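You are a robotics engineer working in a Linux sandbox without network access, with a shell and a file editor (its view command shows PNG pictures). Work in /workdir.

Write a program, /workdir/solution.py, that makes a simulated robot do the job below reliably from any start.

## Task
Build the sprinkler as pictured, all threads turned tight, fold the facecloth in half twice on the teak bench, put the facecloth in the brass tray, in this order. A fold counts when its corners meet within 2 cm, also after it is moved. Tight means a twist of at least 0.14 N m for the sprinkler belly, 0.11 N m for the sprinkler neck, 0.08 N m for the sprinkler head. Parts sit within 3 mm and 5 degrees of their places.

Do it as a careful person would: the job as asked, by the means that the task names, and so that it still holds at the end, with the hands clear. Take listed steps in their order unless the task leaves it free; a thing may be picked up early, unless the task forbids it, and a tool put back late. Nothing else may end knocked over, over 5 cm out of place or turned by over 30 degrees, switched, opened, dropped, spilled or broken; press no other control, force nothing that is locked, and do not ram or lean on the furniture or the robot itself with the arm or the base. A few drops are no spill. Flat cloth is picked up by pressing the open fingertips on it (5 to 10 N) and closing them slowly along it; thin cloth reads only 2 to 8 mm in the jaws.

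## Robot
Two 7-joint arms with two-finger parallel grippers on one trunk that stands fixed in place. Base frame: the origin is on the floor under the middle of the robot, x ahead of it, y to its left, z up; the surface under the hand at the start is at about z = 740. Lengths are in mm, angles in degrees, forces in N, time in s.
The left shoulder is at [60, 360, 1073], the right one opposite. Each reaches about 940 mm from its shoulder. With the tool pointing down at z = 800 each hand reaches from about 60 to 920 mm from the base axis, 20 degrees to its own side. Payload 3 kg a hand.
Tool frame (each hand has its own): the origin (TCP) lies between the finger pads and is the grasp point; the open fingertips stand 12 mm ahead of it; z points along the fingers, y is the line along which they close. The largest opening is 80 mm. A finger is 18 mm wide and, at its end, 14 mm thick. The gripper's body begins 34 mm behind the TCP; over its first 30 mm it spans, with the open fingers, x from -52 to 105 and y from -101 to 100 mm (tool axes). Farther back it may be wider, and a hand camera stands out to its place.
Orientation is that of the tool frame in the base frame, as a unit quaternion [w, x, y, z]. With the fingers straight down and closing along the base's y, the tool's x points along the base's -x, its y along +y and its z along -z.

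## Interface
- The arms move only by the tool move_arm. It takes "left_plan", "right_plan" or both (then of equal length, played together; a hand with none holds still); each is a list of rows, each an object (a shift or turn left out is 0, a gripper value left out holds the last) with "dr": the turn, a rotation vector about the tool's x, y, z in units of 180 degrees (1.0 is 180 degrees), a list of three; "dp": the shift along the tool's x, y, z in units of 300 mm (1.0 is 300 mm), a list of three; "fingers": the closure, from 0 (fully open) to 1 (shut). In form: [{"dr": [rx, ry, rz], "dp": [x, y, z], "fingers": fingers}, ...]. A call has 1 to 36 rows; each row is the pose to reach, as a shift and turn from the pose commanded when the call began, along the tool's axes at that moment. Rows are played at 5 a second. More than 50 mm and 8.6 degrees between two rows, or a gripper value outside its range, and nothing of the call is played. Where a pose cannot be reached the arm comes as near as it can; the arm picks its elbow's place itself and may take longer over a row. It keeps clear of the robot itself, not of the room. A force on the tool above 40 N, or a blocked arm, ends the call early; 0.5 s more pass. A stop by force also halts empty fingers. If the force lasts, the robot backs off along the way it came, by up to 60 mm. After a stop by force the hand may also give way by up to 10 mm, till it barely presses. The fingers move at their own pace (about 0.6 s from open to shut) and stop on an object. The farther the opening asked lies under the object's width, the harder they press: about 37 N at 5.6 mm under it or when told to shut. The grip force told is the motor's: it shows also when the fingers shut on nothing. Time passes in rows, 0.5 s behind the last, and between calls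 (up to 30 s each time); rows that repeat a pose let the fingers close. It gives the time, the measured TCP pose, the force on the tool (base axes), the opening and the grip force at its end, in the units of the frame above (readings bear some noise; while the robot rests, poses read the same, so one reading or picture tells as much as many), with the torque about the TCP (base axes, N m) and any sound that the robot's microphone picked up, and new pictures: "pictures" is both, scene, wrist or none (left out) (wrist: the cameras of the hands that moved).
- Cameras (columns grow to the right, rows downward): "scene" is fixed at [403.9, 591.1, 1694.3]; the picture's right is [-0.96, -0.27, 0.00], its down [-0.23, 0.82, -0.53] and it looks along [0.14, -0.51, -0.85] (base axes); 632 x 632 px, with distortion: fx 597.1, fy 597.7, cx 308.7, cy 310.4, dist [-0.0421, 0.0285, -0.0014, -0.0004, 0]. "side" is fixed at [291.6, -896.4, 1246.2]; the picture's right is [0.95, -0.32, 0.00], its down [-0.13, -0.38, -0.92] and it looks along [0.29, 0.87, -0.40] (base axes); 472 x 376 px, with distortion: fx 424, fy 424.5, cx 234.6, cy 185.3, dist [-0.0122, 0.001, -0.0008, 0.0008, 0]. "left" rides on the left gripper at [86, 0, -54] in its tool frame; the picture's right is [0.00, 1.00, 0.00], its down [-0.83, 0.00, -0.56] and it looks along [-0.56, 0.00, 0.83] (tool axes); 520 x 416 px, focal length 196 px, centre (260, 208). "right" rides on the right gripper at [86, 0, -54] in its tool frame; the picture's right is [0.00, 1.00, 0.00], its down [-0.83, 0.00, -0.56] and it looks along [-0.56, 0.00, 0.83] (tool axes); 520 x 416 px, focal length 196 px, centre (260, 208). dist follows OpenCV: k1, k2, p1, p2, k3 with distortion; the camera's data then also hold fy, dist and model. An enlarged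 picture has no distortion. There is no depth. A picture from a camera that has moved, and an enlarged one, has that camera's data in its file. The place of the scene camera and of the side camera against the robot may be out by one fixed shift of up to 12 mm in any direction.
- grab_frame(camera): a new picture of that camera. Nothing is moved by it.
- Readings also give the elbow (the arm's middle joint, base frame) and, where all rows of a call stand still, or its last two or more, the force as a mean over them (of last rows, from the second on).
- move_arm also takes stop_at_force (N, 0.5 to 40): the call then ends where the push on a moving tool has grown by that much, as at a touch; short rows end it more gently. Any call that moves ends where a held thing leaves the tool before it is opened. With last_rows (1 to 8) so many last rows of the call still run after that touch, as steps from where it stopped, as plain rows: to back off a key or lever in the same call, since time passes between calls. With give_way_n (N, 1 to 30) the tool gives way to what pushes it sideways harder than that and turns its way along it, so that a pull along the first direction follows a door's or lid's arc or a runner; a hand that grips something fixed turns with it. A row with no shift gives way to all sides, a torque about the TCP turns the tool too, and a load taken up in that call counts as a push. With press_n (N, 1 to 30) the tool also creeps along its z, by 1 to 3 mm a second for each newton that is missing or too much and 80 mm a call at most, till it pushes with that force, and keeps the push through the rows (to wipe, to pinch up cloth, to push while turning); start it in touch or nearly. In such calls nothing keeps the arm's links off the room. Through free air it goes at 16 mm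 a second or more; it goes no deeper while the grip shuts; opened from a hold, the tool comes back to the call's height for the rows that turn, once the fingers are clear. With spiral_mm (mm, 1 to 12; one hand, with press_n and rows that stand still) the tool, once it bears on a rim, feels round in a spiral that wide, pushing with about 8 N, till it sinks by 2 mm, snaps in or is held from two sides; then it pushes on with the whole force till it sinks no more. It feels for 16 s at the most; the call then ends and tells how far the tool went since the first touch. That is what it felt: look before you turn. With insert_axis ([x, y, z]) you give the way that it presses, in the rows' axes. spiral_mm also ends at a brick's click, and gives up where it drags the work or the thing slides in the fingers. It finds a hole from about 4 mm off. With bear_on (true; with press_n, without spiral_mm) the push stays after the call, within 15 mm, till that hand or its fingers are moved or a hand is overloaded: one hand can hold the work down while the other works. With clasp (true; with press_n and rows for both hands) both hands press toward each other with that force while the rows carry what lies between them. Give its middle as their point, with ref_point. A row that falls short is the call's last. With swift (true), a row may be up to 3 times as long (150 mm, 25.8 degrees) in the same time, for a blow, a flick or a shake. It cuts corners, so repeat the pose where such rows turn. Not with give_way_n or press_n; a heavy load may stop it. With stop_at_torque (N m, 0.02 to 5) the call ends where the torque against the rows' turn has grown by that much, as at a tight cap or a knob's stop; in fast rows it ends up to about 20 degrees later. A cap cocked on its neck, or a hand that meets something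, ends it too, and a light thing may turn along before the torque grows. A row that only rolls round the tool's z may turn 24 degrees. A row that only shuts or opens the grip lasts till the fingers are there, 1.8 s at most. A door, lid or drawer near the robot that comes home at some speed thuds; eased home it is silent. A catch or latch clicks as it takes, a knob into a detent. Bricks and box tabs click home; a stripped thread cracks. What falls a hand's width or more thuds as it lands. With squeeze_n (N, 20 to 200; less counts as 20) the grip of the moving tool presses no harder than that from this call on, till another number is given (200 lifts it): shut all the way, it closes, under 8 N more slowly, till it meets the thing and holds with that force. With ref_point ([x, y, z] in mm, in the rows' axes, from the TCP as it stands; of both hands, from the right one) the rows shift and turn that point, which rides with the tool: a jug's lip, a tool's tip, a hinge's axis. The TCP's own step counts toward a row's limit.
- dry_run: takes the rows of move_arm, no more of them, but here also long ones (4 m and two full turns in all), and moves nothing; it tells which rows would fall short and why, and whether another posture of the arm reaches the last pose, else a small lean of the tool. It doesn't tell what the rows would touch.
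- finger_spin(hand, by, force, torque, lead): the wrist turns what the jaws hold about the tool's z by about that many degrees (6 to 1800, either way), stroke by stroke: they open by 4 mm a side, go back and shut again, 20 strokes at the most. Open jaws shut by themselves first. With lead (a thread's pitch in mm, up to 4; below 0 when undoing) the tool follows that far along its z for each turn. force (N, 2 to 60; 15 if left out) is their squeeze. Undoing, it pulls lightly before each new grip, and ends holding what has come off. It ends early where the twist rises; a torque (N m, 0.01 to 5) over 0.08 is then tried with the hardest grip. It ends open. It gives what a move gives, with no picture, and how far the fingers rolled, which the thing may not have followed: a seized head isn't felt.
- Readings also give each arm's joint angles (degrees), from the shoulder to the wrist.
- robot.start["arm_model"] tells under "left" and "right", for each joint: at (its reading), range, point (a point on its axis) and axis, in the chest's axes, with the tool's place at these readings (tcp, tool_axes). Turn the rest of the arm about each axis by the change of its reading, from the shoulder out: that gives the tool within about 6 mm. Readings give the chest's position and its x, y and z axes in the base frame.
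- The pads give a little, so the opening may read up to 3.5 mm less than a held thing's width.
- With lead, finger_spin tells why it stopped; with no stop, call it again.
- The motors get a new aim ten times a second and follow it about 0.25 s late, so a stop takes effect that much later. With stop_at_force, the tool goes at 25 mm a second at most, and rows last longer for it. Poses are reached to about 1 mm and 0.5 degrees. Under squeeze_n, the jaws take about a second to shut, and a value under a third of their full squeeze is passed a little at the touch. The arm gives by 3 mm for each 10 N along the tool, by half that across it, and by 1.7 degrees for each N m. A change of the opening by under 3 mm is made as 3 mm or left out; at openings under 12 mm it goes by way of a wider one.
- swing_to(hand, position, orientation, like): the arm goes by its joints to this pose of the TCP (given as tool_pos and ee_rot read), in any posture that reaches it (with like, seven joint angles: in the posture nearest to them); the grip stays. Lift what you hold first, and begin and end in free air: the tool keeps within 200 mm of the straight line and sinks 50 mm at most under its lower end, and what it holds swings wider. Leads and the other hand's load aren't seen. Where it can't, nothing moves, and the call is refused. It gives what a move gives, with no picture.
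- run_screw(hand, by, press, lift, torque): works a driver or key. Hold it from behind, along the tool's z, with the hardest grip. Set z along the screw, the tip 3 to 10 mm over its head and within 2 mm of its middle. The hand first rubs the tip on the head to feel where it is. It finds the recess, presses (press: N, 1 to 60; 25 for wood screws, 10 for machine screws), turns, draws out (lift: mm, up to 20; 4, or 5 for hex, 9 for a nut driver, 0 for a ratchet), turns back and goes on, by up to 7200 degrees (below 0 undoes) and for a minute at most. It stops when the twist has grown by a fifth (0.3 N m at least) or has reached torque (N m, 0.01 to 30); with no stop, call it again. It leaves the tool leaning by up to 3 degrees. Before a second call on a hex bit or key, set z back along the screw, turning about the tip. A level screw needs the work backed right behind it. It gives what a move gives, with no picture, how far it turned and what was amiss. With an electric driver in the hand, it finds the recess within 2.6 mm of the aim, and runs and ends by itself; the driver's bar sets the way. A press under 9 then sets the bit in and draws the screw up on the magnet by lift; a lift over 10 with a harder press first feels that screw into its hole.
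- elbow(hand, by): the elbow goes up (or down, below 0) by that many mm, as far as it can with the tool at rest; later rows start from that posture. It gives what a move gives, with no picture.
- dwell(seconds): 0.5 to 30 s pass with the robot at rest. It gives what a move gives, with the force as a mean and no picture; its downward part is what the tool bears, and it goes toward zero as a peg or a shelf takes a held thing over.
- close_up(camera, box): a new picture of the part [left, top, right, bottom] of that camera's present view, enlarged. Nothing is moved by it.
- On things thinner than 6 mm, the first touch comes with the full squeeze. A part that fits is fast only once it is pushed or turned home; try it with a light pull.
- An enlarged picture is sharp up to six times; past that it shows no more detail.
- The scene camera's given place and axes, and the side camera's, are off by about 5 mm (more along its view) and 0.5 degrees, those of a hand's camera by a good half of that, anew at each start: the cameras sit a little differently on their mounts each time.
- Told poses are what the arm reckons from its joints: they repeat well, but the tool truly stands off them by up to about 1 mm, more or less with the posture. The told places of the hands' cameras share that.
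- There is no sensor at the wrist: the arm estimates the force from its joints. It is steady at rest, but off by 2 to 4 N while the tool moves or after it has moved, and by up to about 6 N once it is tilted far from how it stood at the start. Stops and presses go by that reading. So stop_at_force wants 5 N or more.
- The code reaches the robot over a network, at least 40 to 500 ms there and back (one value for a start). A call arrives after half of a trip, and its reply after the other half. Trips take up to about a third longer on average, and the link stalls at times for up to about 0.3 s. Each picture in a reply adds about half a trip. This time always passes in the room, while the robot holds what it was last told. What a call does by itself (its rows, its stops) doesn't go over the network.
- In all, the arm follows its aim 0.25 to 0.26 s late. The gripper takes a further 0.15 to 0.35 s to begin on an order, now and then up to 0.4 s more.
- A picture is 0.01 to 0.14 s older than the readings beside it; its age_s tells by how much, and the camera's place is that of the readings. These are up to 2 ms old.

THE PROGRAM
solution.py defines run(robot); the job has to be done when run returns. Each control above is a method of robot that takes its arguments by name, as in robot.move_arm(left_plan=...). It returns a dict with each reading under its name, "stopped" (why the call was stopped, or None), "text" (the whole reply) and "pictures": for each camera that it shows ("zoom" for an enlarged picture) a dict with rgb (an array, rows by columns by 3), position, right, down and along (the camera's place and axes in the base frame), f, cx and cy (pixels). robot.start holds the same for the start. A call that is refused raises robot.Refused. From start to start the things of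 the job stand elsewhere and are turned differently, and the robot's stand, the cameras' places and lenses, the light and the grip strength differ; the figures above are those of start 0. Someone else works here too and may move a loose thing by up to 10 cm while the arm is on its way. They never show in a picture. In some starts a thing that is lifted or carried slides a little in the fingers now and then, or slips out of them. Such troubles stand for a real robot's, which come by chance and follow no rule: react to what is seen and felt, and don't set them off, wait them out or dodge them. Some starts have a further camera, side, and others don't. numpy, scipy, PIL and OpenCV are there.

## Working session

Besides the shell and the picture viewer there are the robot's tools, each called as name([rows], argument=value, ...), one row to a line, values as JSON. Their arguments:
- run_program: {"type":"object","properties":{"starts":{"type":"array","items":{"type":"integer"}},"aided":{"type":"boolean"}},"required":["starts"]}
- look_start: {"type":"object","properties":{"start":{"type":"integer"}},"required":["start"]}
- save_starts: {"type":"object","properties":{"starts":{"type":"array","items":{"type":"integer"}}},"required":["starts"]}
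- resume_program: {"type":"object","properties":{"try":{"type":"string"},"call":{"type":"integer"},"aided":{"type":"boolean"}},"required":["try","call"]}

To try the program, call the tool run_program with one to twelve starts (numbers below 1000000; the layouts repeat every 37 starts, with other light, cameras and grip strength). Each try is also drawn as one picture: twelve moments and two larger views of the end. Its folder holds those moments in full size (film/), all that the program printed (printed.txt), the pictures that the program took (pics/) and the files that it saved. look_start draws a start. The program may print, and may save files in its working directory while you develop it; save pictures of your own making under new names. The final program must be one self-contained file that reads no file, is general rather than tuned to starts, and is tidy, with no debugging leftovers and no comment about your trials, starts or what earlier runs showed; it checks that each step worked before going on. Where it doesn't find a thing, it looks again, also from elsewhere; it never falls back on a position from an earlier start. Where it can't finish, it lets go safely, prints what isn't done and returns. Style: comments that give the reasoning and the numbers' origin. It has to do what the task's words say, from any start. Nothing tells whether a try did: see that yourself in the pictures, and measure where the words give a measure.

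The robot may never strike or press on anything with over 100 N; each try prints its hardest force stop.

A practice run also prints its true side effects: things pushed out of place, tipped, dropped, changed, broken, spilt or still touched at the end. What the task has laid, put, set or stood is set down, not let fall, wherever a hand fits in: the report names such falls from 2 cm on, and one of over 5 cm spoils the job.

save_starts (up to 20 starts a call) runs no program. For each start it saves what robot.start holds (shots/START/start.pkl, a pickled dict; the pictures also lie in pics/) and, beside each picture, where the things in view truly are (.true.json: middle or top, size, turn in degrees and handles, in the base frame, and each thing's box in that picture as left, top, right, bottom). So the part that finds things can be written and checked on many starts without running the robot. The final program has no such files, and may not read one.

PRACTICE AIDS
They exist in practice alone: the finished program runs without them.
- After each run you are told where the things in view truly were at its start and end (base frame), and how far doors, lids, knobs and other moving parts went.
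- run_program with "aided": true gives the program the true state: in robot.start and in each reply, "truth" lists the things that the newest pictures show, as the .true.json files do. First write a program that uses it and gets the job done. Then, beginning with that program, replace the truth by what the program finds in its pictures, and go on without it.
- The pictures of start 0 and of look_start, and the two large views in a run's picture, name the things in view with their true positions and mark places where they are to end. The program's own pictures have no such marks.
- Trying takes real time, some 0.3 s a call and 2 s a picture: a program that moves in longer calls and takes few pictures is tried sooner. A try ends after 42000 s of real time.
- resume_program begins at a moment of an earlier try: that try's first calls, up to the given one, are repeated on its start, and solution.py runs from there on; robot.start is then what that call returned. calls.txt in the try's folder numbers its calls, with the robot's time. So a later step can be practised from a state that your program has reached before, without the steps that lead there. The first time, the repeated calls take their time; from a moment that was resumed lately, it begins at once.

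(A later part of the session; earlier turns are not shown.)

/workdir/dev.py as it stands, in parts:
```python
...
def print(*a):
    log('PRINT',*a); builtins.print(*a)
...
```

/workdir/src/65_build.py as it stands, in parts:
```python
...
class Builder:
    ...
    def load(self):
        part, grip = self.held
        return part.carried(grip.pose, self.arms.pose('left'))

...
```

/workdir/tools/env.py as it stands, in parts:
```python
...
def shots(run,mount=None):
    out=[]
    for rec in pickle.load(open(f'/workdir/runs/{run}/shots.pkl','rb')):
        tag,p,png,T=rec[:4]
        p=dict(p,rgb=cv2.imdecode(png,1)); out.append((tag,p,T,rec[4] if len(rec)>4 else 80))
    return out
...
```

```bash
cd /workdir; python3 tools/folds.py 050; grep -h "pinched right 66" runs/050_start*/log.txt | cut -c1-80
```

```text
 11 3210 #614 n( -2,-17) f(-19,-24)
 11 0123 #762 n( -9,  9) f(-26,-18) | 8.4 #776 (-12,  4)( -5, -5)( -1, 17) 22 | 14.2 #797 (-10,  9)( -7,  5)( -2, 17) 17
 11 0123 #804 n(-12,  8) f( -4,-12)
 17 3210 #669 n( -8,  5) f(-18,-12) | 9 #683 ( -9,  1)( -7, -9)( -2,  1) 11 | 16 #705 (-18,  9)(-12, -3)( -7, 10) 20
 17 3210 #712 n(-19, 10) f( -4,-14)
 19 3210 #543 n( -6, 14) f(-10, 18)
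 19 0123 #826 n( -5,  2) f(-23,-18) | 9.2 #840 ( -8,  0)( -3,-14)( -4,  3) 17 | 15.2 #861 (-14,  6)( -7, -4)( -4,  7) 15
 19 0123 #868 n(-14,  6) f( -3,-11)
  2 2301 #629 n( -3, -4) f(-12, -3) | 9.2 #643 ( -3, -2)( -4, -9)(  6, -7) 10 | 16 #664 ( -5,  1)( -6, -7)(  5,-15) 19
  2 2301 #671 n( -8,  1) f(-11,  7)
 23 2301 #893 n( -2, -3) f(-13, -2) | 8.4 #907 ( -2, -4)( -4, -7)(  7, -8) 11 | 13 #928 (-106,-51)(-100,-58)(-101,-64) 120
 23 1032 #1283 n( -4,  1) f(-15, -5) | 12.8 #1297 ( -5,  2)( -1, -4)(  8, -3) 14 | 16.5 #1318 (  3,  7)( 11, -4)( 16,  1) 16
 23 1032 #1325 n( -3,  6) f( -6, -5)
 30 3210 #656 n( -6,  5) f(-14, -5) | 6.6 #670 ( -6,  0)( -9, 10)( 23,  0) 34 | 12.3 #691 (-23, 21)(-30, 34)( 26, 12) 60
 30 3210 #698 n(-25, 25) f(-46, 31)
 35 3210 #701 n( -6,  9) f(-14, -2) | 8.6 #715 ( -6,  4)(-11,  3)( -4,  1) 11 | 12.5 #736 (-11, 10)( -9,  5)( -1,  5) 15
 35 3210 #743 n(-13, 10) f( -6,  0)
  5 3210 #643 n( -8,  2) f(-17,-14) | 8.4 #657 ( -8,  0)( -7, -6)( -1,  5) 13 | 13.4 #678 (-12,  6)( -5, -2)(  1, 12) 15
  5 3210 #685 n(-12,  5) f( -4,-12)
  6 2301 #661 n( -3, -3) f(-14, -1) | 10.7 #675 ( -3, -1)(  2, -7)( 11,-10) 17 | 13.3 #696 (-10,  6)( -1, -3)(  4, -8) 20
  6 2301 #703 n(-12,  4) f( -6,  5)
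1686 #786   pinched right 66 z 21.5 0.24 w 14.2 q6 49
1274 #694   pinched right 66 z 20.9 -3.3 w 16 q6 47.5
1736 #850   pinched right 66 z 21.8 -3.6 w 15.2 q6 46.4
1449 #653   pinched right 66 z 22.8 -5.1 w 16 q6 46.3
1621 #917   pinched right 66 z 25.7 -4.5 w 13 q6 48.7
2554 #1307   pinched right 66 z 25.1 -4.7 w 16.5 q6 49.4
1286 #680   pinched right 66 z 21.9 2.7 w 12.3 q6 46.1
1455 #725   pinched right 66 z 21.6 -4.5 w 12.5 q6 46.4
1206 #667   pinched right 66 z 21.3 -5.4 w 13.4 q6 48
1508 #685   pinched right 66 z 22.1 -1.8 w 13.3 q6 48
```

```bash
cd /workdir && for s in 10 6; do echo == $s; grep -v "twist\|stroke" runs/050_start$s/log.txt | cut -c1-150 | head -46; done
```

```text
== 10
  16 #19   layout 288 777.5
  16 #19   found foot[510 193 771] t0 az-159 err[2 -1.8 2.1]/0 0.7
  36 #27   mount [1.5 -1.4 0.01] [0.39 0.07 0.04] foot[507 196 769] t0 az5 err[-1.2 0.94 0]/0 0.7
  36 #27   layout 284 777
  36 #27   found foot[506 195 770] t0 az-147 err[-1.9 0.25 0.71]/0 0.7
  36 #27   found belly[604 257 777] t99 az126 err[-1.3 -0.56 1]/99 0.55
  36 #27   found neck[510 294 762] t95 az-37 err[-0.42 -0.5 1.4]/96 0.59
  36 #27   found collar[422 179 755] t0 az-174 err[-1 0.5 0.17]/0 0.69
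  36 #27   found head[373 281 764] t0 az149 err[-1.2 0.86 1.1]/0 0.62
  36 #27   found thimble[375 45 749] t107 az-91 err[1 -313 -12.7]/0 0.16
  78 #34   study collar[422 179 755] t1 az-86 err[-1.2 0.88 0.12]/0 0.62
  78 #35   move [[[421.8 178.9 764.1 -85.7 0 0] 29 43] [479 507 754.2 -70.7 0 0]]
  87 #38   check collar [0.36 0 0.04] 0.62
  95 #41   took collar 28.9 29 [0.56 -0.48 0.28 0.02 -0.01 0.16]
 105 #45   set down [0.3 0 0.12 0.2 -0.09 0.07] 28.9
 115 #51    ! [left hand out of reach, approached as far as the arm can: row 1]
 124 #56   study belly[604 258 776] t98 az125 err[-0.89 0.5 -0.03]/99 0.57
 124 #57   move [[[605.6 256.4 779.9 -54.6 -36 0] 58 72] [618.5 440.5 772.9 97.8 62.4 0]]
 134 #60   check belly [0.27 -0.01 -0.05] 0.49
 142 #63   took belly 55.5 58 [-0.12 -0.28 0.07 -0.01 -0.32 0.25]
 155 #67   set down [0.48 0.39 2.6 0 -0.06 -0.18] 55.5
 173 #77    ! [left hand out of reach, approached as far as the arm can: row 1]
 173 #78   study belly[619 438 776] t0 az-76 err[-1.4 0.72 -0.21]/0 0.52
 177 #82   check belly [0.01 -0.28 0.19] 0.51
 185 #85   took belly 19.6 19 [0.11 0.18 0.21 -0.15 -0.13 0.32]
 194 #90   stack foot[507 196 769] t0 az-22 err[-0.95 1.1 -0.04]/0 [0.95 0.84 -0.04] [0.46 0.44]
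 194 #91   in hand [-0.69 0.71 -0.16] 0.3 0.48
 200 #94   inserted belly [0 0] [-0.02 -0.73 -0.72 0.1 0.23 -0.11] [0.8 0.5 -0.4]
 302 #156   stack foot[507 194 769] t0 az90 err[-0.68 1.5 -0.13]/0 [0.27 -1.6 -0.13] [0.39 0.38 0.38]
 302 #156   inspect belly[507 194 816] t0 az-61 err[-0.68 1.2 -0.11]/0 0.6 [0 -0.33 0.01]
 302 #156 PRINT Sprinkler: the thimble was not seen.
 329 #182   layout 282 779
 329 #182   found foot[506 194 802] t0 az8 err[-2 0.59 1.3]/0 0.65
 329 #182   found neck[509 294 763] t95 az-37 err[-2.4 -0.05 1.5]/96 0.63
 329 #182   found head[372 281 765] t0 az125 err[-1.7 0.89 1.5]/0 0.68
 329 #182   found collar[479 507 744] t0 az83 err[-0.68 0.43 -0.69]/0 0.57
 329 #182   found thimble[347 67 749] t76 az179 err[-27.2 -291.4 -13.4]/0 0.07
 329 #182 PRINT Sprinkler: the thimble was not seen.
 381 #206   layout 282 779
 381 #206   found foot[507 194 802] t0 az-144 err[-1.4 0.58 1.1]/0 0.66
 381 #206   found neck[509 294 762] t95 az-37 err[-1.8 0.03 1.4]/96 0.61
 381 #206   found head[373 281 764] t0 az120 err[-1.3 0.94 0.75]/0 0.67
 381 #206   found collar[480 508 744] t0 az73 err[-0.16 0.93 -0.88]/0 0.57
 381 #206   found thimble[377 -35 752] t180 az175 err[2.8 -392.5 -10.2]/0 0.17
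 381 #206 PRINT Sprinkler: the thimble was not seen.
 433 #231   layout 282 779.5
== 6
  19 #20   layout 282 785
  19 #20   found foot[454 191 767] t0 az-106 err[-1.2 2 -1.7]/0 0.72
  41 #28   mount [0.47 -0.13 -0.35] [-0.1 -0.31 -0.21] foot[454 189 769] t0 az-12 err[-0.91 0.4 0]/0 0.69
  41 #28   layout 282 779
  41 #28   found foot[454 189 768] t0 az-169 err[-0.64 0.23 -0.54]/0 0.73
  41 #28   found belly[610 78 767] t102 az2 err[-1 0.3 -0.23]/102 0.51
  41 #28   found neck[507 297 761] t96 az-180 err[-0.88 0.33 -0.09]/96 0.61
  41 #28   found head[367 174 763] t0 az-47 err[-0.76 0.22 -0.39]/0 0.67
  41 #28   found collar[330 249 751] t25 az-175 err[-0.38 0.42 -0.12]/25 0.61
  41 #28   found thimble[344 44 752] t112 az-81 err[-69.7 -280.7 -10.1]/0 0.15
  87 #35    ! [left hand out of reach, approached as far as the arm can: row 1]
  87 #36   study head[367 174 763] t0 az131 err[-0.62 0.45 -0.13]/0 0.63
  87 #37   move [[[367.4 174.4 766.9 -139.4 0 0] 26.5 40.5] [477 542 757 -66.4 0 0]]
 100 #40   check head [-0.37 -0.13 0.11] 0.61
 108 #43   took head 24.4 26.5 [0.12 0.05 -0.37 -0.11 -0.08 0.22]
 118 #47   set down [-0.5 0 -0.71 -0.16 0.03 -0.16] 24.4
 134 #55    ! [left hand out of reach, approached as far as the arm can: row 1]
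 140 #58    ! [left hand out of reach, approached as far as the arm can: row 1]
 140 #59   study belly[610 79 767] t103 az2 err[-1.2 0.51 0.06]/102 0.48
 140 #60   move [[[607.7 78.4 774.5 -178.1 -24 0] 58 72] [616 444.5 777.5 97.9 63.5 0]]
 154 #63   check belly [0.24 0.08 0.11] 0.5
 162 #66   took belly 55.9 58 [-0.33 -0.05 0.06 0.1 -0.12 -0.2]
 179 #71   set down [0.44 -0.19 -0.87 0.28 0.17 -0.09] 55.9
 198 #81   study belly[616 448 775] t0 az-109 err[-0.23 0.56 -0.63]/0 0.5
 202 #85   check belly [-0.28 -0.38 0.13] 0.51
 211 #88   took belly 19.2 19 [0.76 0.23 0.73 -0.16 0.11 0.04]
 223 #94   stack foot[454 190 769] t0 az-27 err[-0.56 0.56 -0.1]/0 [0.08 0.33 -0.1] [0.44 0.43]
 223 #95   in hand [-0.66 0.76 0.03] 0.74 0.47
 229 #98   inserted belly [0 0] [-1 0.32 -0.28 0.28 -0.32 0.05] [-1.8 0.5 0.7]
 337 #160   stack foot[454 189 769] t0 az80 err[-0.74 0.67 -0.03]/0 [-0.17 -0.89 -0.03] [0.37 0.34 0.36]
 337 #160   inspect belly[454 188 816] t0 az-60 err[-0.84 0.39 -0.33]/0 0.57 [-0.1 -0.28 -0.31]
 337 #160 PRINT Sprinkler: the thimble was not seen.
 366 #187   layout 282 781
 366 #187   found foot[454 188 800] t0 az-114 err[-0.78 0.51 -0.54]/0 0.66
 366 #187   found neck[507 298 761] t96 az180 err[-0.65 0.5 -0.22]/96 0.59
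 366 #187   found collar[329 250 750] t25 az176 err[-0.58 0.6 -0.56]/25 0.64
 366 #187   found head[476 543 753] t0 az109 err[-0.54 0.48 -0.07]/0 0.48
 366 #187   found thimble[413 326 762] t0 az80 err[-0.72 0.52 0.13]/0 0.48
 413 #193   study thimble[413 325 762] t1 az161 err[-0.64 0.14 0.09]/0 0.46
 419 #197   check thimble [0.12 0.28 -0.13] 0.46
 428 #200   took thimble 0 13 [-0.29 -0.1 -0.29 -0.13 0.11 0.02]
 428 #200 PRINT Sprinkler: the thimble is not properly in the hand.
 457 #227   layout 282 781
 457 #227   found foot[454 188 801] t0 az-110 err[-0.69 0.59 -0.48]/0 0.67
 457 #227   found neck[507 297 761] t96 az-180 err[-0.75 0.47 0.17]/96 0.59
 457 #227   found collar[330 250 750] t29 az174 err[-0.46 0.69 -0.57]/25 0.61
```

```bash
cd /workdir && grep -H -A1 "took thimble" runs/050_start*/log.txt | grep -v "^--" | sed 's/runs.050_start//; s/.log.txt//' | cut -c1-130; grep -H "found thimble" runs/050_start*/log.txt | sed 's/runs.050_start//; s/.log.txt//' | awk -F: '!s[$1]++' | cut -c1-130; cat src/30_shapes.py
```

```text
11: 343 #182   took thimble 18.4 19.8 [0.43 -0.46 0.45 -0.08 0.02 -0.25]
11- 353 #186   set down [0.19 0.84 -3.2 0.25 0.19 0.06] 18.4
11: 385 #203   took thimble 18.2 19.8 [-0.23 -0.49 0.68 0.4 -0.18 0.06]
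11- 397 #207   set down [-0.01 -0.29 -0.56 -0.28 -0.09 -0.31] 18.1
11: 435 #227   took thimble 12.9 13 [-0.2 0.44 -0.16 -0.23 0.1 0.05]
11- 444 #232   stack foot[416 246 801] t0 az36 err[-0.77 -0.58 0.17]/0 [0.09 -0.43 0.17] [0.59 0.53]
17: 447 #242   took thimble 18.3 19.8 [-0.16 -0.46 0.03 -0.41 0.43 -0.06]
17- 459 #246   set down [0.49 0.31 -0.05 -0.15 0.11 0.02] 18.3
17: 554 #301   took thimble 13.2 13 [-0.32 0.52 0.15 0.13 0 0]
17- 564 #306   stack foot[436 275 801] t0 az-143 err[0.93 -0.12 -0.03]/0 [0.16 0.61 -0.03] [0.58 0.55]
18: 432 #243   took thimble 13 13 [-0.26 0.52 0.01 -0.03 0.03 0.11]
18- 441 #248   stack foot[487 192 801] t0 az-162 err[-0.48 1.5 -0.12]/0 [-0.3 0.12 -0.12] [0.56 0.52]
19: 262 #148   took thimble 12.9 13 [0.07 0.13 -0.02 -0.09 0.2 0.11]
19- 274 #153   stack foot[614 182 801] t0 az-117 err[0.68 -0.98 0.29]/0 [0.43 0.08 0.29] [0.54 0.57]
2: 400 #185   took thimble 0 13 [0.15 0.01 -0.36 -0.25 -0.07 -0.25]
2- 400 #185 PRINT Sprinkler: the thimble is not properly in the hand.
2: 497 #225   took thimble 18.4 19.8 [-0.36 -0.22 0.5 -0.16 -0.35 0.04]
2- 506 #229   set down [0.47 -0.04 0.8 0.15 0.12 -0.11] 18.4
2: 541 #246   took thimble 13.3 13 [-0.07 -0.49 -0.48 0 0 0]
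2- 555 #251   stack foot[519 260 801] t0 az-130 err[-0.26 -0.18 0.26]/0 [-0.44 -0.12 0.26] [0.56 0.55]
23: 310 #175   took thimble 18.6 19.8 [-0.18 0.36 -0.09 0.08 0.21 0.18]
23- 319 #179   set down [0.94 -0.63 -0.84 -0.04 0.17 -0.13] 18.6
23: 360 #199   took thimble 18.3 19.8 [-0.22 0.25 0.48 0.17 -0.09 -0.09]
23- 367 #203   set down [-0.24 0.87 0.15 -0.19 0.47 -0.14] 18.3
23: 406 #224   took thimble 13.3 13 [0.25 0.09 -0.25 -0.09 0.26 0.02]
23- 419 #229   stack foot[430 279 801] t0 az-123 err[-0.2 -0.33 0.38]/0 [0.25 0.1 0.38] [0.53 0.51]
29: 231 #125   took thimble 12.6 13 [0.03 0.49 1.1 0.01 0.06 -0.1]
29- 244 #130   stack foot[615 246 801] t0 az-83 err[-1.3 1.1 0.33]/0 [0.01 -0.34 0.33] [0.58 0.56]
30: 270 #152   took thimble 0 19.8 [-0.05 -0.19 -0.36 0.02 0.12 0.02]
30- 270 #152 PRINT Sprinkler: the thimble is not properly in the hand.
30: 499 #273   took thimble 17.4 23.1 [-0.43 -0.35 0.06 -0.29 -0.16 -0.52]
30- 514 #277   set down [0.06 0.44 -0.15 0.41 -0 0.14] 17.4
30: 557 #298   took thimble 18.4 19.8 [-0.17 -0.42 -0.58 -0.37 0.22 0.05]
30- 569 #302   set down [-0.33 -0.6 0.5 -0.13 0.01 0.09] 18.4
30: 608 #323   took thimble 13 13 [-0.32 0.54 0.25 -0.03 0.23 0.4]
30- 621 #328   stack foot[399 411 801] t0 az-71 err[-1.3 1.5 0.25]/0 [0.36 0.38 0.25] [0.59 0.53]
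35: 292 #155   took thimble 18.5 19.8 [0.33 -0.58 0.24 0.15 0.23 -0.11]
35- 301 #159   set down [-0.2 -0.2 -0.61 0.02 -0.05 -0.1] 18.5
35: 336 #176   took thimble 18.2 19.8 [0.41 0.2 -0.6 0.15 0.02 0.16]
35- 345 #180   set down [0.15 0.04 -0.76 -0.01 -0.27 -0.32] 18.2
35: 376 #197   took thimble 13 13 [-0.24 -0.45 0.11 -0.22 -0.21 0.1]
35- 390 #202   stack foot[520 327 801] t0 az-88 err[-0.2 -0.31 0.2]/0 [-0.13 -0.2 0.2] [0.59 0.56]
5: 260 #147   took thimble 12.9 13 [0.58 0.06 0.02 -0.28 0.14 -0.08]
5- 271 #152   stack foot[506 363 801] t0 az-95 err[0.1 0.74 0.13]/0 [-0.04 -0.32 0.13] [0.6 0.53]
6: 428 #200   took thimble 0 13 [-0.29 -0.1 -0.29 -0.13 0.11 0.02]
6- 428 #200 PRINT Sprinkler: the thimble is not properly in the hand.
6: 524 #240   took thimble 18.1 19.8 [0.41 0.05 -0.29 -0.01 -0.1 0]
6- 535 #244   set down [0.25 -0.35 -0.41 0.16 -0.05 0.01] 18.1
6: 580 #265   took thimble 12.9 13 [0.09 0.15 -0.45 -0.17 0.15 -0.06]
6- 591 #270   stack foot[454 189 801] t0 az-98 err[-0.77 0.56 -0.14]/0 [-0.05 0.08 -0.14] [0.57 0.57]
10:  36 #27   found thimble[375 45 749] t107 az-91 err[1 -313 -12.7]/0 0.16
11:  33 #28   found thimble[275 377 748] t75 az179 err[0.19 -0.07 -0.59]/76 0.37
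17:  28 #27   found thimble[300 381 762] t0 az-74 err[1.6 -0.78 0.49]/0 0.45
18:  29 #27   found thimble[425 268 762] t0 az177 err[1 1.4 -0.4]/0 0.45
19:  35 #29   found thimble[462 192 762] t0 az125 err[0.55 -0.94 0.32]/0 0.47
2:  44 #28   found thimble[389 97 748] t83 az-62 err[-5.1 -297.2 -14.2]/0 0.13
23:  30 #29   found thimble[284 270 750] t76 az179 err[1.5 3 1.1]/76 0.35
29:  36 #28   found thimble[451 276 762] t0 az-163 err[-0.58 1 0.13]/0 0.46
30:  32 #29   found thimble[330 454 763] t0 az-98 err[-1.7 0.58 1.2]/0 0.47
35:  36 #28   found thimble[376 405 748] t78 az180 err[0.07 0.65 -0.7]/76 0.41
5:  30 #28   found thimble[390 397 763] t0 az50 err[-0.39 0.24 0.78]/0 0.42
6:  41 #28   found thimble[344 44 752] t112 az-81 err[-69.7 -280.7 -10.1]/0 0.15


# ---------------------------------------------------------------- the sprinkler's parts
class Shape:
    """A turned part, by its half section: (height, radius) from the bottom round to the top."""

    def __init__(self, name, section, rests):
        self.name, self.rests = name, rests
        self.section = np.array(section, float)
        self.height, self.radius = self.section.max(0)
        self.section[:, 0] -= self.height / 2
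        self.reach = norm(self.section).max()
        self.solid = np.zeros((int(self.radius * 4) + 3, int(self.height * 4) + 5), np.uint8)
        cv2.fillPoly(self.solid, [self.cells(self.section).round().astype(np.int32)], 1)
        self.solid = cv2.erode(self.solid, np.ones((3, 3), np.uint8))
        self.prepare_edges(spacing=self.reach / 20)
        levels = np.linspace(1.5, self.height - 1.5, int(self.height / self.reach * 4) + 1)
        widths = [np.flatnonzero(self.solid[:, int(4 * z + 2)]).max() / 4 for z in levels]
        self.lining = np.c_[levels - self.height / 2, np.array(widths) - 1]

    def cells(self, section):
        return (section + [self.height / 2 + 0.5, 0]) * 4

    def prepare_edges(self, spacing):
        """Points on the flanks, which show as the outline, and on the rims between them."""
        sides = np.diff(self.section, axis=0)
        normals = unit(sides[:, ::-1] * [-1, 1])
        flanks, rims = [], []
        for start, side, normal in zip(self.section, sides, normals):
            if normal[1] > 0.1:
                count = int(norm(side) / spacing) + 1
                flanks += [[*(start + side * (k + 0.5) / count), *normal] for k in range(count)]
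        for corner, before, after in zip(self.section[1:], normals, normals[1:]):
            if before[0] * after[1] < before[1] * after[0]:  # an outer corner
                angles = np.linspace(0, 2 * np.pi, int(2 * np.pi * corner[1] / spacing), False)
                rims += [[*corner, angle, *before, *after] for angle in angles]
        self.flanks, self.rims = np.array(flanks), np.array(rims)

    def edges(self, across, up):
        """Points and directions of the edges that an eye at (across, 0, up) of the part sees."""
        z, r, normal_z, normal_r = self.flanks.T
        cosine = (r - normal_z * (up - z) / normal_r) / max(across, 1e-6)
        z, r, normal_z, normal_r = np.tile(self.flanks[np.abs(cosine) < 1], (2, 1)).T
        angle = np.outer([-1, 1], np.arccos(cosine[np.abs(cosine) < 1])).ravel()
        points = [np.c_[r * np.cos(angle), r * np.sin(angle), z]]
        ways = [np.c_[-normal_z * np.cos(angle), -normal_z * np.sin(angle), normal_r]]

        z, r, angle = self.rims[:, :3].T
        sight = np.c_[up - z, across * np.cos(angle) - r]
        before, after = self.rims[:, 3:5], self.rims[:, 5:]
        seen = ((sight * before).sum(1) > 0).astype(int) + ((sight * after).sum(1) > 0)
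        # Between two faces in view, only a corner sharper than 45 degrees shows as an edge.
        edge = (seen == 1) | ((seen == 2) & ((before * after).sum(1) < 0.7))
        points.append(np.c_[r * np.cos(angle), r * np.sin(angle), z][edge])
        ways.append(np.c_[-np.sin(angle), np.cos(angle), 0 * z][edge])

        points, ways = np.vstack(points), np.vstack(ways)
        toward = unit([across, 0, up] - points)[:, None]
        probes = points[:, None] + toward * np.geomspace(0.8, 2 * self.reach, 24)[:, None]
        section = np.stack([probes[..., 2], np.hypot(probes[..., 0], probes[..., 1])], -1)
        clear = ~sample(self.solid, self.cells(section)).any(1)
        return points[clear], ways[clear]

    def centre_height(self, axis):
        """How far the middle is above a level surface that the part rests on."""
        return (self.section @ [-axis[2], np.hypot(axis[0], axis[1])]).max()


class Part:
    """A shape at its middle, with the unit vector from its bottom to its top."""

    def __init__(self, shape, centre, axis=UP):
        self.shape, self.centre, self.axis = shape, np.array(centre, float), unit(np.array(axis))

    @property
    def tilt(self):
        return np.degrees(np.arccos(np.clip(self.axis[2], -1, 1)))

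    def at(self, height):
        """The point on the axis at this height over the part's own bottom."""
        return self.centre + self.axis * (height - self.shape.height / 2)

    def frame(self, toward):
        across = unit(np.cross(self.axis, toward + [1e-4, 2e-4, 3e-4]))
        return np.array([np.cross(across, self.axis), across, self.axis])

    def rings(self, section=None, count=24):
        z, r = (self.shape.section if section is None else section).T[..., None]
        angle = np.linspace(0, 2 * np.pi, count, False)
        local = np.stack(np.broadcast_arrays(r * np.cos(angle), r * np.sin(angle), z), -1)
        return self.centre + local @ self.frame(UP)

    def surface(self):
        section = self.shape.section
        return self.rings(np.vstack([np.linspace(a, b, int(norm(b - a) / 5) + 1, False)
                                     for a, b in zip(section, section[1:])])).reshape(-1, 3)

    def envelope(self, margin):
        """Points all round the part, a margin away from it."""
        rings = self.rings(count=8).reshape(-1, 1, 3)
        return (rings + margin * np.vstack([np.eye(3), -np.eye(3)])).reshape(-1, 3)

    def carried(self, start, end):
        """The part after the hand that holds it has gone from one pose to another."""
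        turn = axes_of(end) @ axes_of(start).T
        return Part(self.shape, end[:3] + turn @ (self.centre - start[:3]), turn @ self.axis)

    def skin(self):
        """Points spread just under the outer surface."""
        return self.rings(self.shape.lining, 8).reshape(-1, 3)

    def edges(self, eye):
        frame = self.frame(eye - self.centre)
        across, _, up = frame @ (eye - self.centre)
        points, ways = self.shape.edges(across, up)
        return self.centre + points @ frame, ways @ frame

    def paint(self, canvas, project):
        rings = project(self.rings())
        for pair in zip(rings, rings[1:]):
            hull = cv2.convexHull((np.vstack(pair) * 16).astype(np.int32))
            cv2.fillConvexPoly(canvas, hull, 1, shift=4)
        return canvas


# Sections measured from pictures. "rests" are the tilts at which a part can come to lie,
# on the flat or against the board's edge.
FOOT = Shape('foot', [
    (0, 0), (0, 35), (3.8, 35.7), (9.2, 22.1), (16.8, 10.8), (22.1, 10.4), (27.5, 14.2), (30.2, 15),
    (30.2, 3.9), (37, 3.9), (38, 2.9), (38, 0)], rests=[0])
BELLY = Shape('belly', [
    (9, 0), (9, 4.3), (0, 5.4), (0, 17), (3.7, 16.5), (14.5, 25.2), (23.5, 29), (37.3, 28.3),
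    (47.6, 22), (56.3, 10.5), (62, 10), (72, 9.5), (72, 7.2), (55, 7.2), (55, 0)],
    rests=[0, 70, 99, 125])
THIMBLE = Shape('thimble', [
    (0, 0), (0, 5.4), (0.8, 6.5), (14, 6.5), (14, 9.9), (16, 9.9), (16, 7), (24, 6.6), (24, 0)],
    rests=[0, 76, 110, 180])
NECK = Shape('neck', [
    (22, 0), (22, 10.3), (0, 11.5), (0, 15.8), (12, 15.7), (22.2, 11.4), (58.1, 5.8), (60.4, 10.3),
    (63, 10.3), (63, 6), (100, 6), (100, 4.2), (108, 4.1), (108, 0)], rests=[0, 94])
COLLAR = Shape('collar', [
    (3, 7), (0, 7), (0, 14.6), (10, 14.3), (10, 12.5), (3, 11), (3, 7)],
    rests=[0, 33, 90, 147, 180])
HEAD = Shape('head', [
    (9, 0), (9, 4.3), (0, 4.7), (0, 9.5), (6.9, 9.3), (13, 13.3), (21.3, 12.4), (26, 8), (26, 0)],
    rests=[0, 75, 94, 134, 180])

# The leaflet's steps. A seat is the height of the part's bottom over the foot's. The top grip is
# the TCP's height over the part's bottom, with the part upright in the pads' grooves, and the
# width there; side grips are the heights at which the pads may touch. A thread's twist is the
# task's figure plus 0.03 N m for the error of the reading. The head's passes through all three
# threads, so it is raised to the belly's figure plus twice that error.
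Thread = namedtuple('Thread', 'pitch turns twist')


class Step(namedtuple('Step', 'shape seat top_grip side_grips thread')):
    @property
    def run(self):
        """How far over its seat the part stands before it is turned in."""
        return self.thread.pitch * self.thread.turns if self.thread else 0.0


STEPS = [
    Step(BELLY, 30, (70, 19), [31], Thread(1.5, 2.8, 0.17)),
    Step(THIMBLE, 88, (29, 13), [15], None),
    Step(NECK, 92, (78, 12), [80, 36], Thread(2.0, 3.0, 0.14)),
    Step(COLLAR, 155, (14, 29), [5, 7.5], None),
    Step(HEAD, 192, (16, 26), [13, 18], Thread(1.0, 2.4, 0.20)),
]


def stacked(steps):
    """The shape of the foot with these steps built on it."""
    canvas = np.zeros((400, 2300), np.uint8)  # ten cells to the mm
    for shape, seat in [(FOOT, 0)] + [(step.shape, step.seat) for step in steps]:
        cells = (shape.section + [seat + shape.height / 2, 0]) * 10
        cv2.fillPoly(canvas, [cells.round().astype(np.int32)], 1)
    canvas = ndimage.binary_closing(np.pad(canvas, 20), iterations=12)[20:, 20:]  # the threads' play
    contours, _ = cv2.findContours(np.uint8(canvas), cv2.RETR_EXTERNAL, cv2.CHAIN_APPROX_NONE)
    outline = max(contours, key=len)[:, 0]  # from the corner at (0, 0), outward first
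    top = np.flatnonzero(outline[:, 1] == 0)[1]
    return Shape('foot', cv2.approxPolyDP(outline[:top + 1], 2, False)[:, 0] / 10, rests=[0])


STACKS = [stacked(STEPS[:count]) for count in range(len(STEPS) + 1)]


def stack_at(point, count):
    """The foot with so many parts on it, standing on the board."""
    return Part(STACKS[count], at_height(point, BOARD_TOP + STACKS[count].height / 2))
```

```bash
cd /workdir && cat src/35_fit.py tools/p.py tools/mv.py; python3 tools/mv.py 050_start6 197 201
```

```text
def match_edges(view, part, window):
    """Looks for the picture's edge up to `window` mm either side of each edge of the part.

    Returns the model's points, their normals in the picture, the pixels where the edges were
    found, and how clear each was, from 0 to 1.
    """
    points, ways = part.edges(view.place)
    pixels = view.project(points)
    along = unit(view.project(points + 0.1 * ways) - pixels)
    normals = along[:, ::-1] * [1, -1]
    span = max(window * view.scale(part.centre), 1.5)
    offsets = np.linspace(-span, span, 13)
    spots = pixels[:, None] + offsets[:, None] * normals[:, None]
    pitch = max(span / 6, 1.0)

    def change(way):
        step = pitch * way[:, None]
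        return norm(sample(view.lab, spots + step) - sample(view.lab, spots - step))

    # An edge that runs the wrong way is another thing's edge.
    strength = np.maximum(change(normals) - change(along), 0)
    strength = strength / (strength + 5) * view.shows(spots)
    best = (strength * np.exp(-0.5 * (offsets / span) ** 2))[:, 1:-1].argmax(1) + 1
    before, peak, after = np.take_along_axis(strength, best[:, None] + [-1, 0, 1], 1).T
    nudge = np.clip(0.5 * (after - before) / np.maximum(2 * peak - before - after, 1e-3), -0.5, 0.5)
    found = pixels + (offsets[best] + nudge * span / 6)[:, None] * normals
    shown = view.shows(pixels)
    return points[shown], normals[shown], found[shown], peak[shown]


def edge_support(views, part):
    """How well the pictures show the part's edges just where they should be, from 0 to 1."""
    peaks = np.concatenate([match_edges(view, part, 0.4)[3] for view in views])
    return peaks.sum() / (len(peaks) + 20)


def align(views, part, free, windows=(4, 3, 2, 1.5, 1, 0.7), mount=None):
    """Moves a part till its edges lie on those in the pictures, by Gauss-Newton steps.

    `free` says how far x, y, z (mm) and the axis (degrees) may be out. With `mount`, the
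    camera's mount is corrected too, in place.
    """
    start = part
    # The task puts the hand cameras' errors at about 3 mm and 0.3 degrees.
    spread = np.r_[free[:3], np.radians([free[3]] * 2), [3, 3, 4, 0.005, 0.005, 0.005]] + 1e-6
    count = 5 if mount is None else 11
    for window in windows:
        sideways = part.frame(UP)[:2]
        strayed = np.r_[part.centre - start.centre, sideways @ np.cross(start.axis, part.axis),
                        np.zeros(6) if mount is None else mount]
        # A fit is trusted to about the window's width, since errors along an edge go together.
        matrix = np.diag(window ** 2 / spread ** 2)
        vector = -matrix @ strayed
        for view in views:
            points, normals, found, clear = match_edges(view, part, window)
            if len(points) < 10:
                continue
            scale = view.scale(part.centre)
            miss = ((found - view.project(points)) * normals).sum(1) / scale
            # The plane through the eye and an edge: moving a point across it moves the edge.
            across = np.c_[normals, -((found - view.centre) * normals).sum(1) / view.f]
            local = (points - view.place) @ view.axes
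            across *= (view.f / scale / local[:, 2])[:, None]
            pull = across @ view.axes.T
            slopes = np.c_[pull, np.cross(points - part.centre, pull) @ sideways.T,
                           -across, -np.cross(local, across)]
            weight = clear ** 2 / (1 + (miss / (0.5 * window)) ** 2)
            matrix += slopes.T @ (slopes * weight[:, None])
            vector += slopes.T @ (miss * weight)
        step = np.linalg.solve(matrix[:count, :count], vector[:count])
        turn = Rotation.from_rotvec(step[3:5] @ sideways)
        part = Part(part.shape, part.centre + step[:3], turn.apply(part.axis))
        if mount is not None:
            mount += step[5:]
            for view in views:
                view.remount(mount)
    return part
# p.py cols w h run:call[~k0~k1][,call...] ...  newest picture at or before that call (k0..k1 = neighbours) -> v/a.png
import pickle,glob,os,cv2,numpy as np,sys
cols,W,H=map(int,sys.argv[1:4]); ims=[]
for a in sys.argv[4:]:
    run,rest=a.split(':'); d=glob.glob(f'/workdir/runs/{run}')[0]; sh=pickle.load(open(d+'/shots.pkl','rb'))
    fs=sorted([f for f in glob.glob(d+'/pics/*.png') if not os.path.basename(f).startswith('000_')],key=lambda f:int(os.path.basename(f).split('_')[0]))[-len(sh):]
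    for t in rest.split(','):
        call,*k=map(int,t.split('~')); i0=([j for j,s in enumerate(sh) if s[0]<=call] or [0])[-1]
        for i in range(i0+(k[0] if k else 0),i0+(k[1] if k else 0)+1):
            c=np.zeros((H,W,3),np.uint8)
            if 0<=i<len(fs):
                im=cv2.imread(fs[i]); s=min(W/im.shape[1],H/im.shape[0]); r=cv2.resize(im,None,fx=s,fy=s,interpolation=cv2.INTER_AREA if s<1 else cv2.INTER_CUBIC)[:H,:W]; c[:r.shape[0],:r.shape[1]]=r
                cv2.putText(c,f'{os.path.basename(d).replace("start","")} #{sh[i][0]}',(3,12),0,0.42,(0,255,255),1)
            ims.append(c)
while len(ims)%cols: ims.append(ims[0]*0)
cv2.imwrite('/workdir/v/a.png',np.vstack([np.hstack(ims[i:i+cols]) for i in range(0,len(ims),cols)]))
# mv.py RUN_START first last [hand]
import pickle,sys,numpy as np
from scipy.spatial.transform import Rotation
np.set_printoptions(precision=1,suppress=True,linewidth=220)
h=sys.argv[4] if len(sys.argv)>4 else 'right'
for n,name,kw,r in pickle.load(open(f'/workdir/runs/{sys.argv[1]}/moves.pkl','rb'))[1]:
    if int(sys.argv[2])<=n<=int(sys.argv[3]):
        w,x,y,z=r[h+'_ee_rot']; e=(Rotation.from_quat([x,y,z,w])*Rotation.from_matrix(np.diag([-1.,1,-1]))).as_euler('ZYX',degrees=True)
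        print(n,name,len(kw.get(h+'_plan',[])),{k:v for k,v in kw.items() if 'plan' not in k and k not in('position','orientation','like')},r['time_s'],np.array(r[h+'_tool_pos']),e,'F',np.array(r[h+'_contact_force']),'w',r[h+'_grip_width'],np.array(r[h+'_joint angles']).round().astype(int),(r['stopped'] or '')[:30])
198 move_arm 0 {} 421.6 [ 450.  -449.8 1060.4] [0.1 0.  0. ] F [ 0.3 -0.9 -0.9] w 79.9 [ -3 -26  -9 146  -5  59  -9] 
199 move_arm 0 {'stop_at_force': 6} 425.7 [ 450.  -449.8 1060.4] [0.1 0.  0. ] F [ 0.5  0.  -1. ] w 79.9 [ -3 -26  -9 146  -5  59  -9] 
200 move_arm 0 {} 427.6 [ 450.  -449.8 1060.5] [0.1 0.  0. ] F [ 0.5  0.  -1.1] w 79.9 [ -3 -26  -9 146  -5  59  -9] 
201 move_arm 0 {} 428.7 [ 450.  -449.8 1060.5] [0.1 0.  0. ] F [ 0.5  0.  -1.1] w 79.9 [ -3 -26  -9 146  -5  59  -9] 
```

```bash
cd /workdir && cat > tools/tr.py <<'E'
# tr.py RUN_START name [first last]: true place of a thing at each picture where it changed
import pickle,sys,numpy as np
last=None; a,b=map(int,sys.argv[3:5]) if len(sys.argv)>3 else (0,99999)
for n,p,T,w in pickle.load(open(f'/workdir/runs/{sys.argv[1]}/shots.pkl','rb')):
    t=T.get(sys.argv[2])
    if t and a<=n<=b:
        v=np.r_[t['centre'],t.get('tilt',0)]
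        if last is None or np.abs(v-last).max()>2: print('#%d'%n,v.astype(int).tolist(),end='  '); last=v
print()
E
for s in 2 6 30 17; do echo == $s; python3 tools/tr.py 050_start$s thimble; done; python3 tools/mv.py 050_start6 197 201 left | cut -c1-150; python3 tools/mv.py 050_start30 149 153 left | cut -c1-150; grep -B4 -A0 "took thimble 0" runs/050_start{2,30}/log.txt | cut -c1-170
```

```text
== 2
#5 [394, 394, 762, 0]  #192 [449, 368, 759, 76]  #235 [669, 455, 752, 0]  #249 [519, 259, 885, 0]  #262 [519, 261, 850, 0]  #404 [516, 260, 850, 0]  #518 [516, 256, 850, 0]  
== 6
#5 [414, 325, 762, 0]  #207 [495, 345, 759, 76]  #253 [616, 441, 752, 0]  #268 [454, 188, 885, 1]  #283 [454, 188, 850, 0]  
== 30
#5 [332, 453, 762, 0]  #159 [311, 379, 759, 76]  #287 [324, 543, 749, 76]  #311 [567, 683, 752, 0]  #326 [399, 412, 887, 1]  #328 [399, 409, 886, 1]  #340 [400, 410, 850, 0]  
== 17
#4 [298, 382, 762, 0]  #253 [536, 380, 762, 0]  #304 [435, 273, 887, 0]  #320 [435, 275, 850, 0]  #574 [440, 276, 850, 0]  
198 move_arm 3 {} 421.6 [413.4 325.7 854.8] [-155.8   -0.2   -0.4] F [-0.7  1.7  1. ] w 26.6 [  18   -4  -13  164   -4   20 -148] 
199 move_arm 16 {'stop_at_force': 6} 425.7 [412.9 325.1 778.7] [-155.8    0.1    0. ] F [-1.1  1.5  0.8] w 26.6 [  13   13   -4  162   12    5 -159] 
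200 move_arm 3 {} 427.6 [412.9 325.1 778.8] [-155.8    0.1    0. ] F [-1.2  1.6  0.6] w 0.0 [  13   13   -4  162   12    5 -159] 
201 move_arm 1 {} 428.7 [412.9 325.1 778.8] [-155.8    0.1    0. ] F [-1.   1.5  0.8] w 0.0 [  13   13   -4  162   12    5 -159] 
150 move_arm 3 {} 264.4 [327.3 472.  840.6] [100.7  21.1   0. ] F [ 1.8 -1.2 -1.6] w 33.9 [-32  -7   5 169  42  32  35] 
151 move_arm 15 {'stop_at_force': 6} 268.1 [330.3 455.8 768.5] [100.7  21.1   0. ] F [ 0.1 -0.4 -2.1] w 33.9 [-29  12   9 163  66  21  16] 
152 move_arm 3 {} 269.7 [330.3 455.9 768.4] [100.7  21.1   0. ] F [-0.2 -0.3 -2. ] w 0.0 [-29  12   9 163  66  21  16] 
153 move_arm 1 {} 270.5 [330.3 455.9 768.4] [100.7  21.1   0. ] F [-0.1 -0.3 -2. ] w 0.0 [-29  12   9 163  66  21  16] 
runs/050_start2/log.txt- 373 #172   stack foot[519 260 769] t0 az112 err[-0.4 -0.06 -0.07]/0 [0.91 -0.96 -0.07] [0.37 0.35 0.35]
runs/050_start2/log.txt- 373 #172   inspect belly[519 260 816] t0 az-105 err[-0.47 -0.25 0.06]/0 0.56 [-0.07 -0.19 0.13]
runs/050_start2/log.txt- 386 #178   study thimble[394 394 763] t1 az162 err[0.19 -0.42 0.66]/0 0.48
runs/050_start2/log.txt- 392 #182   check thimble [-0.3 -0.04 -0.06] 0.41
runs/050_start2/log.txt: 400 #185   took thimble 0 13 [0.15 0.01 -0.36 -0.25 -0.07 -0.25]
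--
runs/050_start30/log.txt- 246 #138    ! [left hand out of reach, approached as far as the arm can: row 1]
runs/050_start30/log.txt- 256 #145   study thimble[331 454 762] t0 az-109 err[-1.2 0.62 0.22]/0 0.59
runs/050_start30/log.txt- 256 #146   move [[[330.3 456.1 768.8 100.7 21 0] 19.8 33.8] [428.4 611.9 758.5 -55.3 21 0]]
runs/050_start30/log.txt- 262 #149   check thimble [0.1 0.13 -0.04] 0.41
runs/050_start30/log.txt: 270 #152   took thimble 0 19.8 [-0.05 -0.19 -0.36 0.02 0.12 0.02]
```

```bash
cd /workdir && python3 tools/p.py 3 500 400 050_start6:197 050_start2:182 050_start30:149 050_start10:14~-2~0
```

```text
(no output)
```

View /workdir/v/a.png

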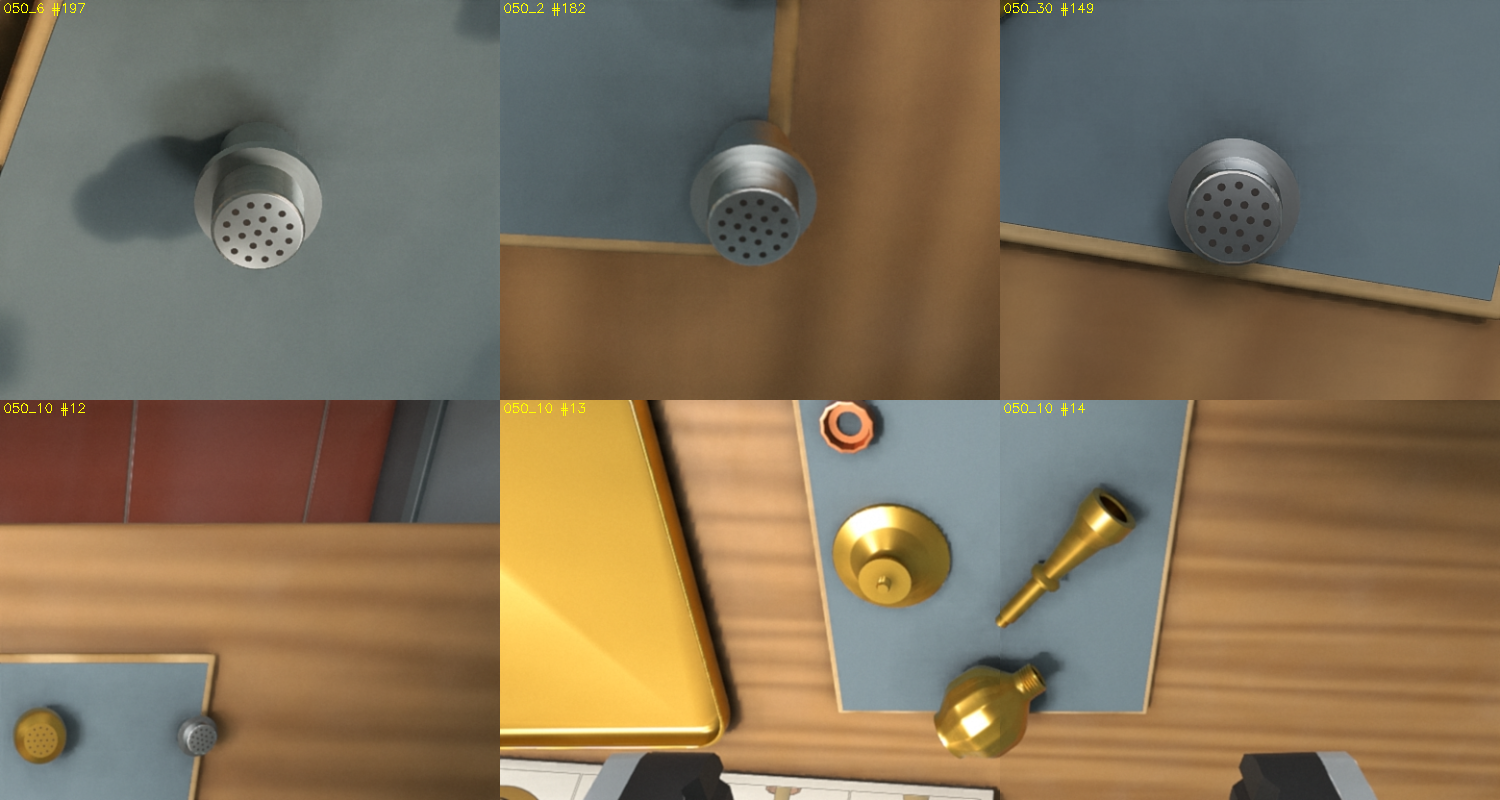

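```bash
cd /workdir && python3 tools/mv.py 050_start2 183 185 left | cut -c1-150; for s in 2 6 30 5 17 18 19 10; do echo == $s; for p in foot belly neck collar head; do echo -n "$p "; python3 tools/tr.py 050_start$s $p | cut -c1-230; done; done
```

```text
183 move_arm 3 {} 394.4 [394.3 393.3 855.2] [93.6  0.2  0.1] F [ 2.3 -1.1  2.5] w 26.9 [-24  -8  21 168   8  20  82] 
184 move_arm 16 {'stop_at_force': 6} 398.6 [394.2 393.5 779.3] [93.5 -0.1 -0.2] F [ 0.2 -0.6  3.3] w 26.9 [-18  12   6 164 -23   3 105] 
185 move_arm 3 {} 400.5 [394.  393.7 779.3] [93.5 -0.1 -0.2] F [ 0.2 -0.6  3.3] w 0.0 [-18  12   6 164 -23   3 105] 
== 2
foot #5 [518, 261, 769, 0]  #518 [516, 256, 769, 0]  
belly #5 [638, 362, 786, 0]  #105 [520, 259, 846, 1]  #168 [519, 260, 816, 0]  #404 [516, 260, 816, 0]  #518 [516, 256, 816, 0]  
neck #5 [660, 236, 761, 96]  #291 [669, 627, 751, 96]  #315 [669, 624, 794, 0]  #329 [518, 261, 938, 0]  #337 [518, 259, 934, 0]  #404 [516, 260, 896, 0]  #518 [516, 256, 896, 0]  
collar #5 [397, 349, 755, 0]  #426 [517, 259, 978, 0]  #439 [516, 259, 910, 0]  
head #5 [472, 376, 763, 0]  #91 [529, 557, 753, 0]  #461 [517, 259, 983, 0]  #463 [516, 259, 986, 0]  #518 [516, 256, 955, 0]  
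== 6
foot #5 [455, 189, 769, 0]  #409 [454, 186, 769, 0]  
belly #5 [611, 78, 767, 102]  #77 [616, 447, 776, 0]  #92 [455, 189, 845, 0]  #156 [455, 188, 816, 0]  
neck #5 [508, 297, 761, 96]  #310 [616, 472, 751, 96]  #332 [548, 262, 804, 0]  #345 [454, 189, 938, 0]  #409 [454, 186, 896, 0]  
collar #5 [330, 249, 751, 25]  #441 [582, 298, 755, 0]  #455 [454, 186, 977, 1]  #470 [454, 186, 910, 0]  
head #5 [368, 174, 763, 0]  #53 [477, 543, 753, 0]  #493 [455, 187, 984, 0]  #551 [455, 186, 955, 0]  
== 30
foot #5 [400, 410, 769, 0]  
belly #5 [495, 416, 776, 99]  #54 [425, 618, 776, 0]  #68 [399, 410, 848, 1]  #132 [400, 410, 816, 0]  
neck #5 [551, 316, 761, 96]  #369 [329, 683, 794, 0]  #382 [398, 411, 937, 0]  #447 [400, 408, 896, 0]  
collar #5 [306, 263, 755, 0]  #226 [428, 612, 745, 0]  #471 [399, 408, 977, 0]  #485 [399, 407, 910, 0]  
head #5 [373, 271, 763, 0]  #259 [568, 544, 753, 0]  #510 [400, 408, 983, 0]  #569 [400, 408, 955, 0]  
== 5
foot #5 [505, 362, 769, 0]  #298 [509, 362, 769, 0]  
belly #5 [569, 269, 776, 99]  #51 [433, 624, 776, 0]  #66 [505, 363, 845, 0]  #130 [506, 362, 816, 0]  #298 [509, 362, 816, 0]  
neck #5 [384, 253, 761, 96]  #192 [465, 592, 794, 0]  #205 [507, 363, 940, 0]  #298 [509, 362, 896, 0]  
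collar #5 [365, 320, 755, 0]  #332 [464, 558, 745, 0]  #369 [511, 362, 976, 0]  #384 [509, 362, 910, 0]  
head #5 [302, 299, 763, 0]  #402 [380, 256, 763, 0]  #446 [510, 362, 986, 0]  #504 [510, 361, 955, 0]  
== 17
foot #4 [434, 276, 769, 0]  #456 [437, 275, 769, 0]  #574 [440, 276, 769, 0]  
belly #4 [559, 296, 776, 99]  #142 [571, 486, 776, 0]  #156 [434, 274, 846, 0]  #220 [435, 275, 816, 0]  #574 [440, 276, 816, 0]  
neck #4 [386, 351, 761, 96]  #351 [571, 624, 751, 96]  #372 [571, 626, 794, 0]  #385 [436, 274, 936, 0]  #387 [437, 277, 938, 0]  #456 [437, 275, 896, 0]  #574 [440, 276, 896, 0]  
collar #4 [345, 207, 755, 0]  #52 [466, 556, 745, 0]  #480 [437, 274, 977, 0]  #495 [437, 275, 910, 0]  #574 [440, 276, 910, 0]  
head #4 [318, 286, 763, 0]  #121 [361, 625, 753, 0]  #516 [436, 273, 982, 1]  #574 [440, 276, 955, 0]  
== 18
foot #4 [482, 190, 769, 0]  #225 [487, 191, 769, 0]  #406 [480, 187, 769, 0]  #450 [492, 191, 769, 0]  #494 [522, 187, 769, 0]  #544 [525, 177, 769, 0]  #589 [529, 188, 769, 0]  #633 [540, 195, 769, 0]  #677 [542, 206, 769, 0]  
belly #4 [524, 314, 776, 99]  #74 [619, 439, 776, 0]  #95 [660, 439, 765, 110]  #140 [621, 610, 776, 0]  #155 [485, 192, 847, 0]  #157 [482, 191, 847, 0]  #225 [487, 191, 816, 0]  #406 [480, 187, 816, 0]  #450 [492, 191, 816, 0]  #494 [
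neck #4 [598, 228, 761, 96]  #287 [618, 612, 751, 96]  #310 [619, 614, 794, 0]  #323 [484, 193, 937, 0]  #325 [487, 193, 938, 1]  #406 [480, 187, 896, 0]  #450 [492, 191, 896, 0]  #494 [522, 187, 896, 0]  #544 [525, 177, 896, 0]  #589 
collar #4 [335, 375, 750, 23]  
head #4 [387, 161, 763, 0]  #51 [479, 508, 753, 0]  
== 19
foot #5 [611, 182, 769, 0]  #444 [615, 181, 769, 0]  
belly #5 [599, 298, 776, 99]  #52 [536, 500, 776, 0]  #66 [610, 180, 846, 1]  #68 [612, 184, 846, 0]  #130 [613, 183, 816, 0]  
neck #5 [504, 309, 761, 96]  #207 [496, 324, 761, 95]  #252 [530, 507, 794, 0]  #265 [615, 183, 937, 0]  #329 [613, 182, 896, 0]  
collar #5 [652, 355, 755, 0]  #351 [613, 180, 977, 0]  #353 [613, 183, 976, 0]  #364 [613, 182, 910, 0]  
head #5 [374, 240, 753, 0]  #386 [613, 181, 984, 0]  #444 [615, 181, 955, 0]  
== 10
foot #4 [508, 195, 769, 0]  
belly #4 [605, 258, 776, 99]  #73 [620, 437, 776, 0]  #88 [506, 194, 845, 0]  #152 [508, 193, 816, 0]  
neck #4 [510, 294, 761, 96]  
collar #4 [423, 178, 755, 0]  #52 [480, 507, 745, 0]  
head #4 [374, 280, 763, 0]  
```

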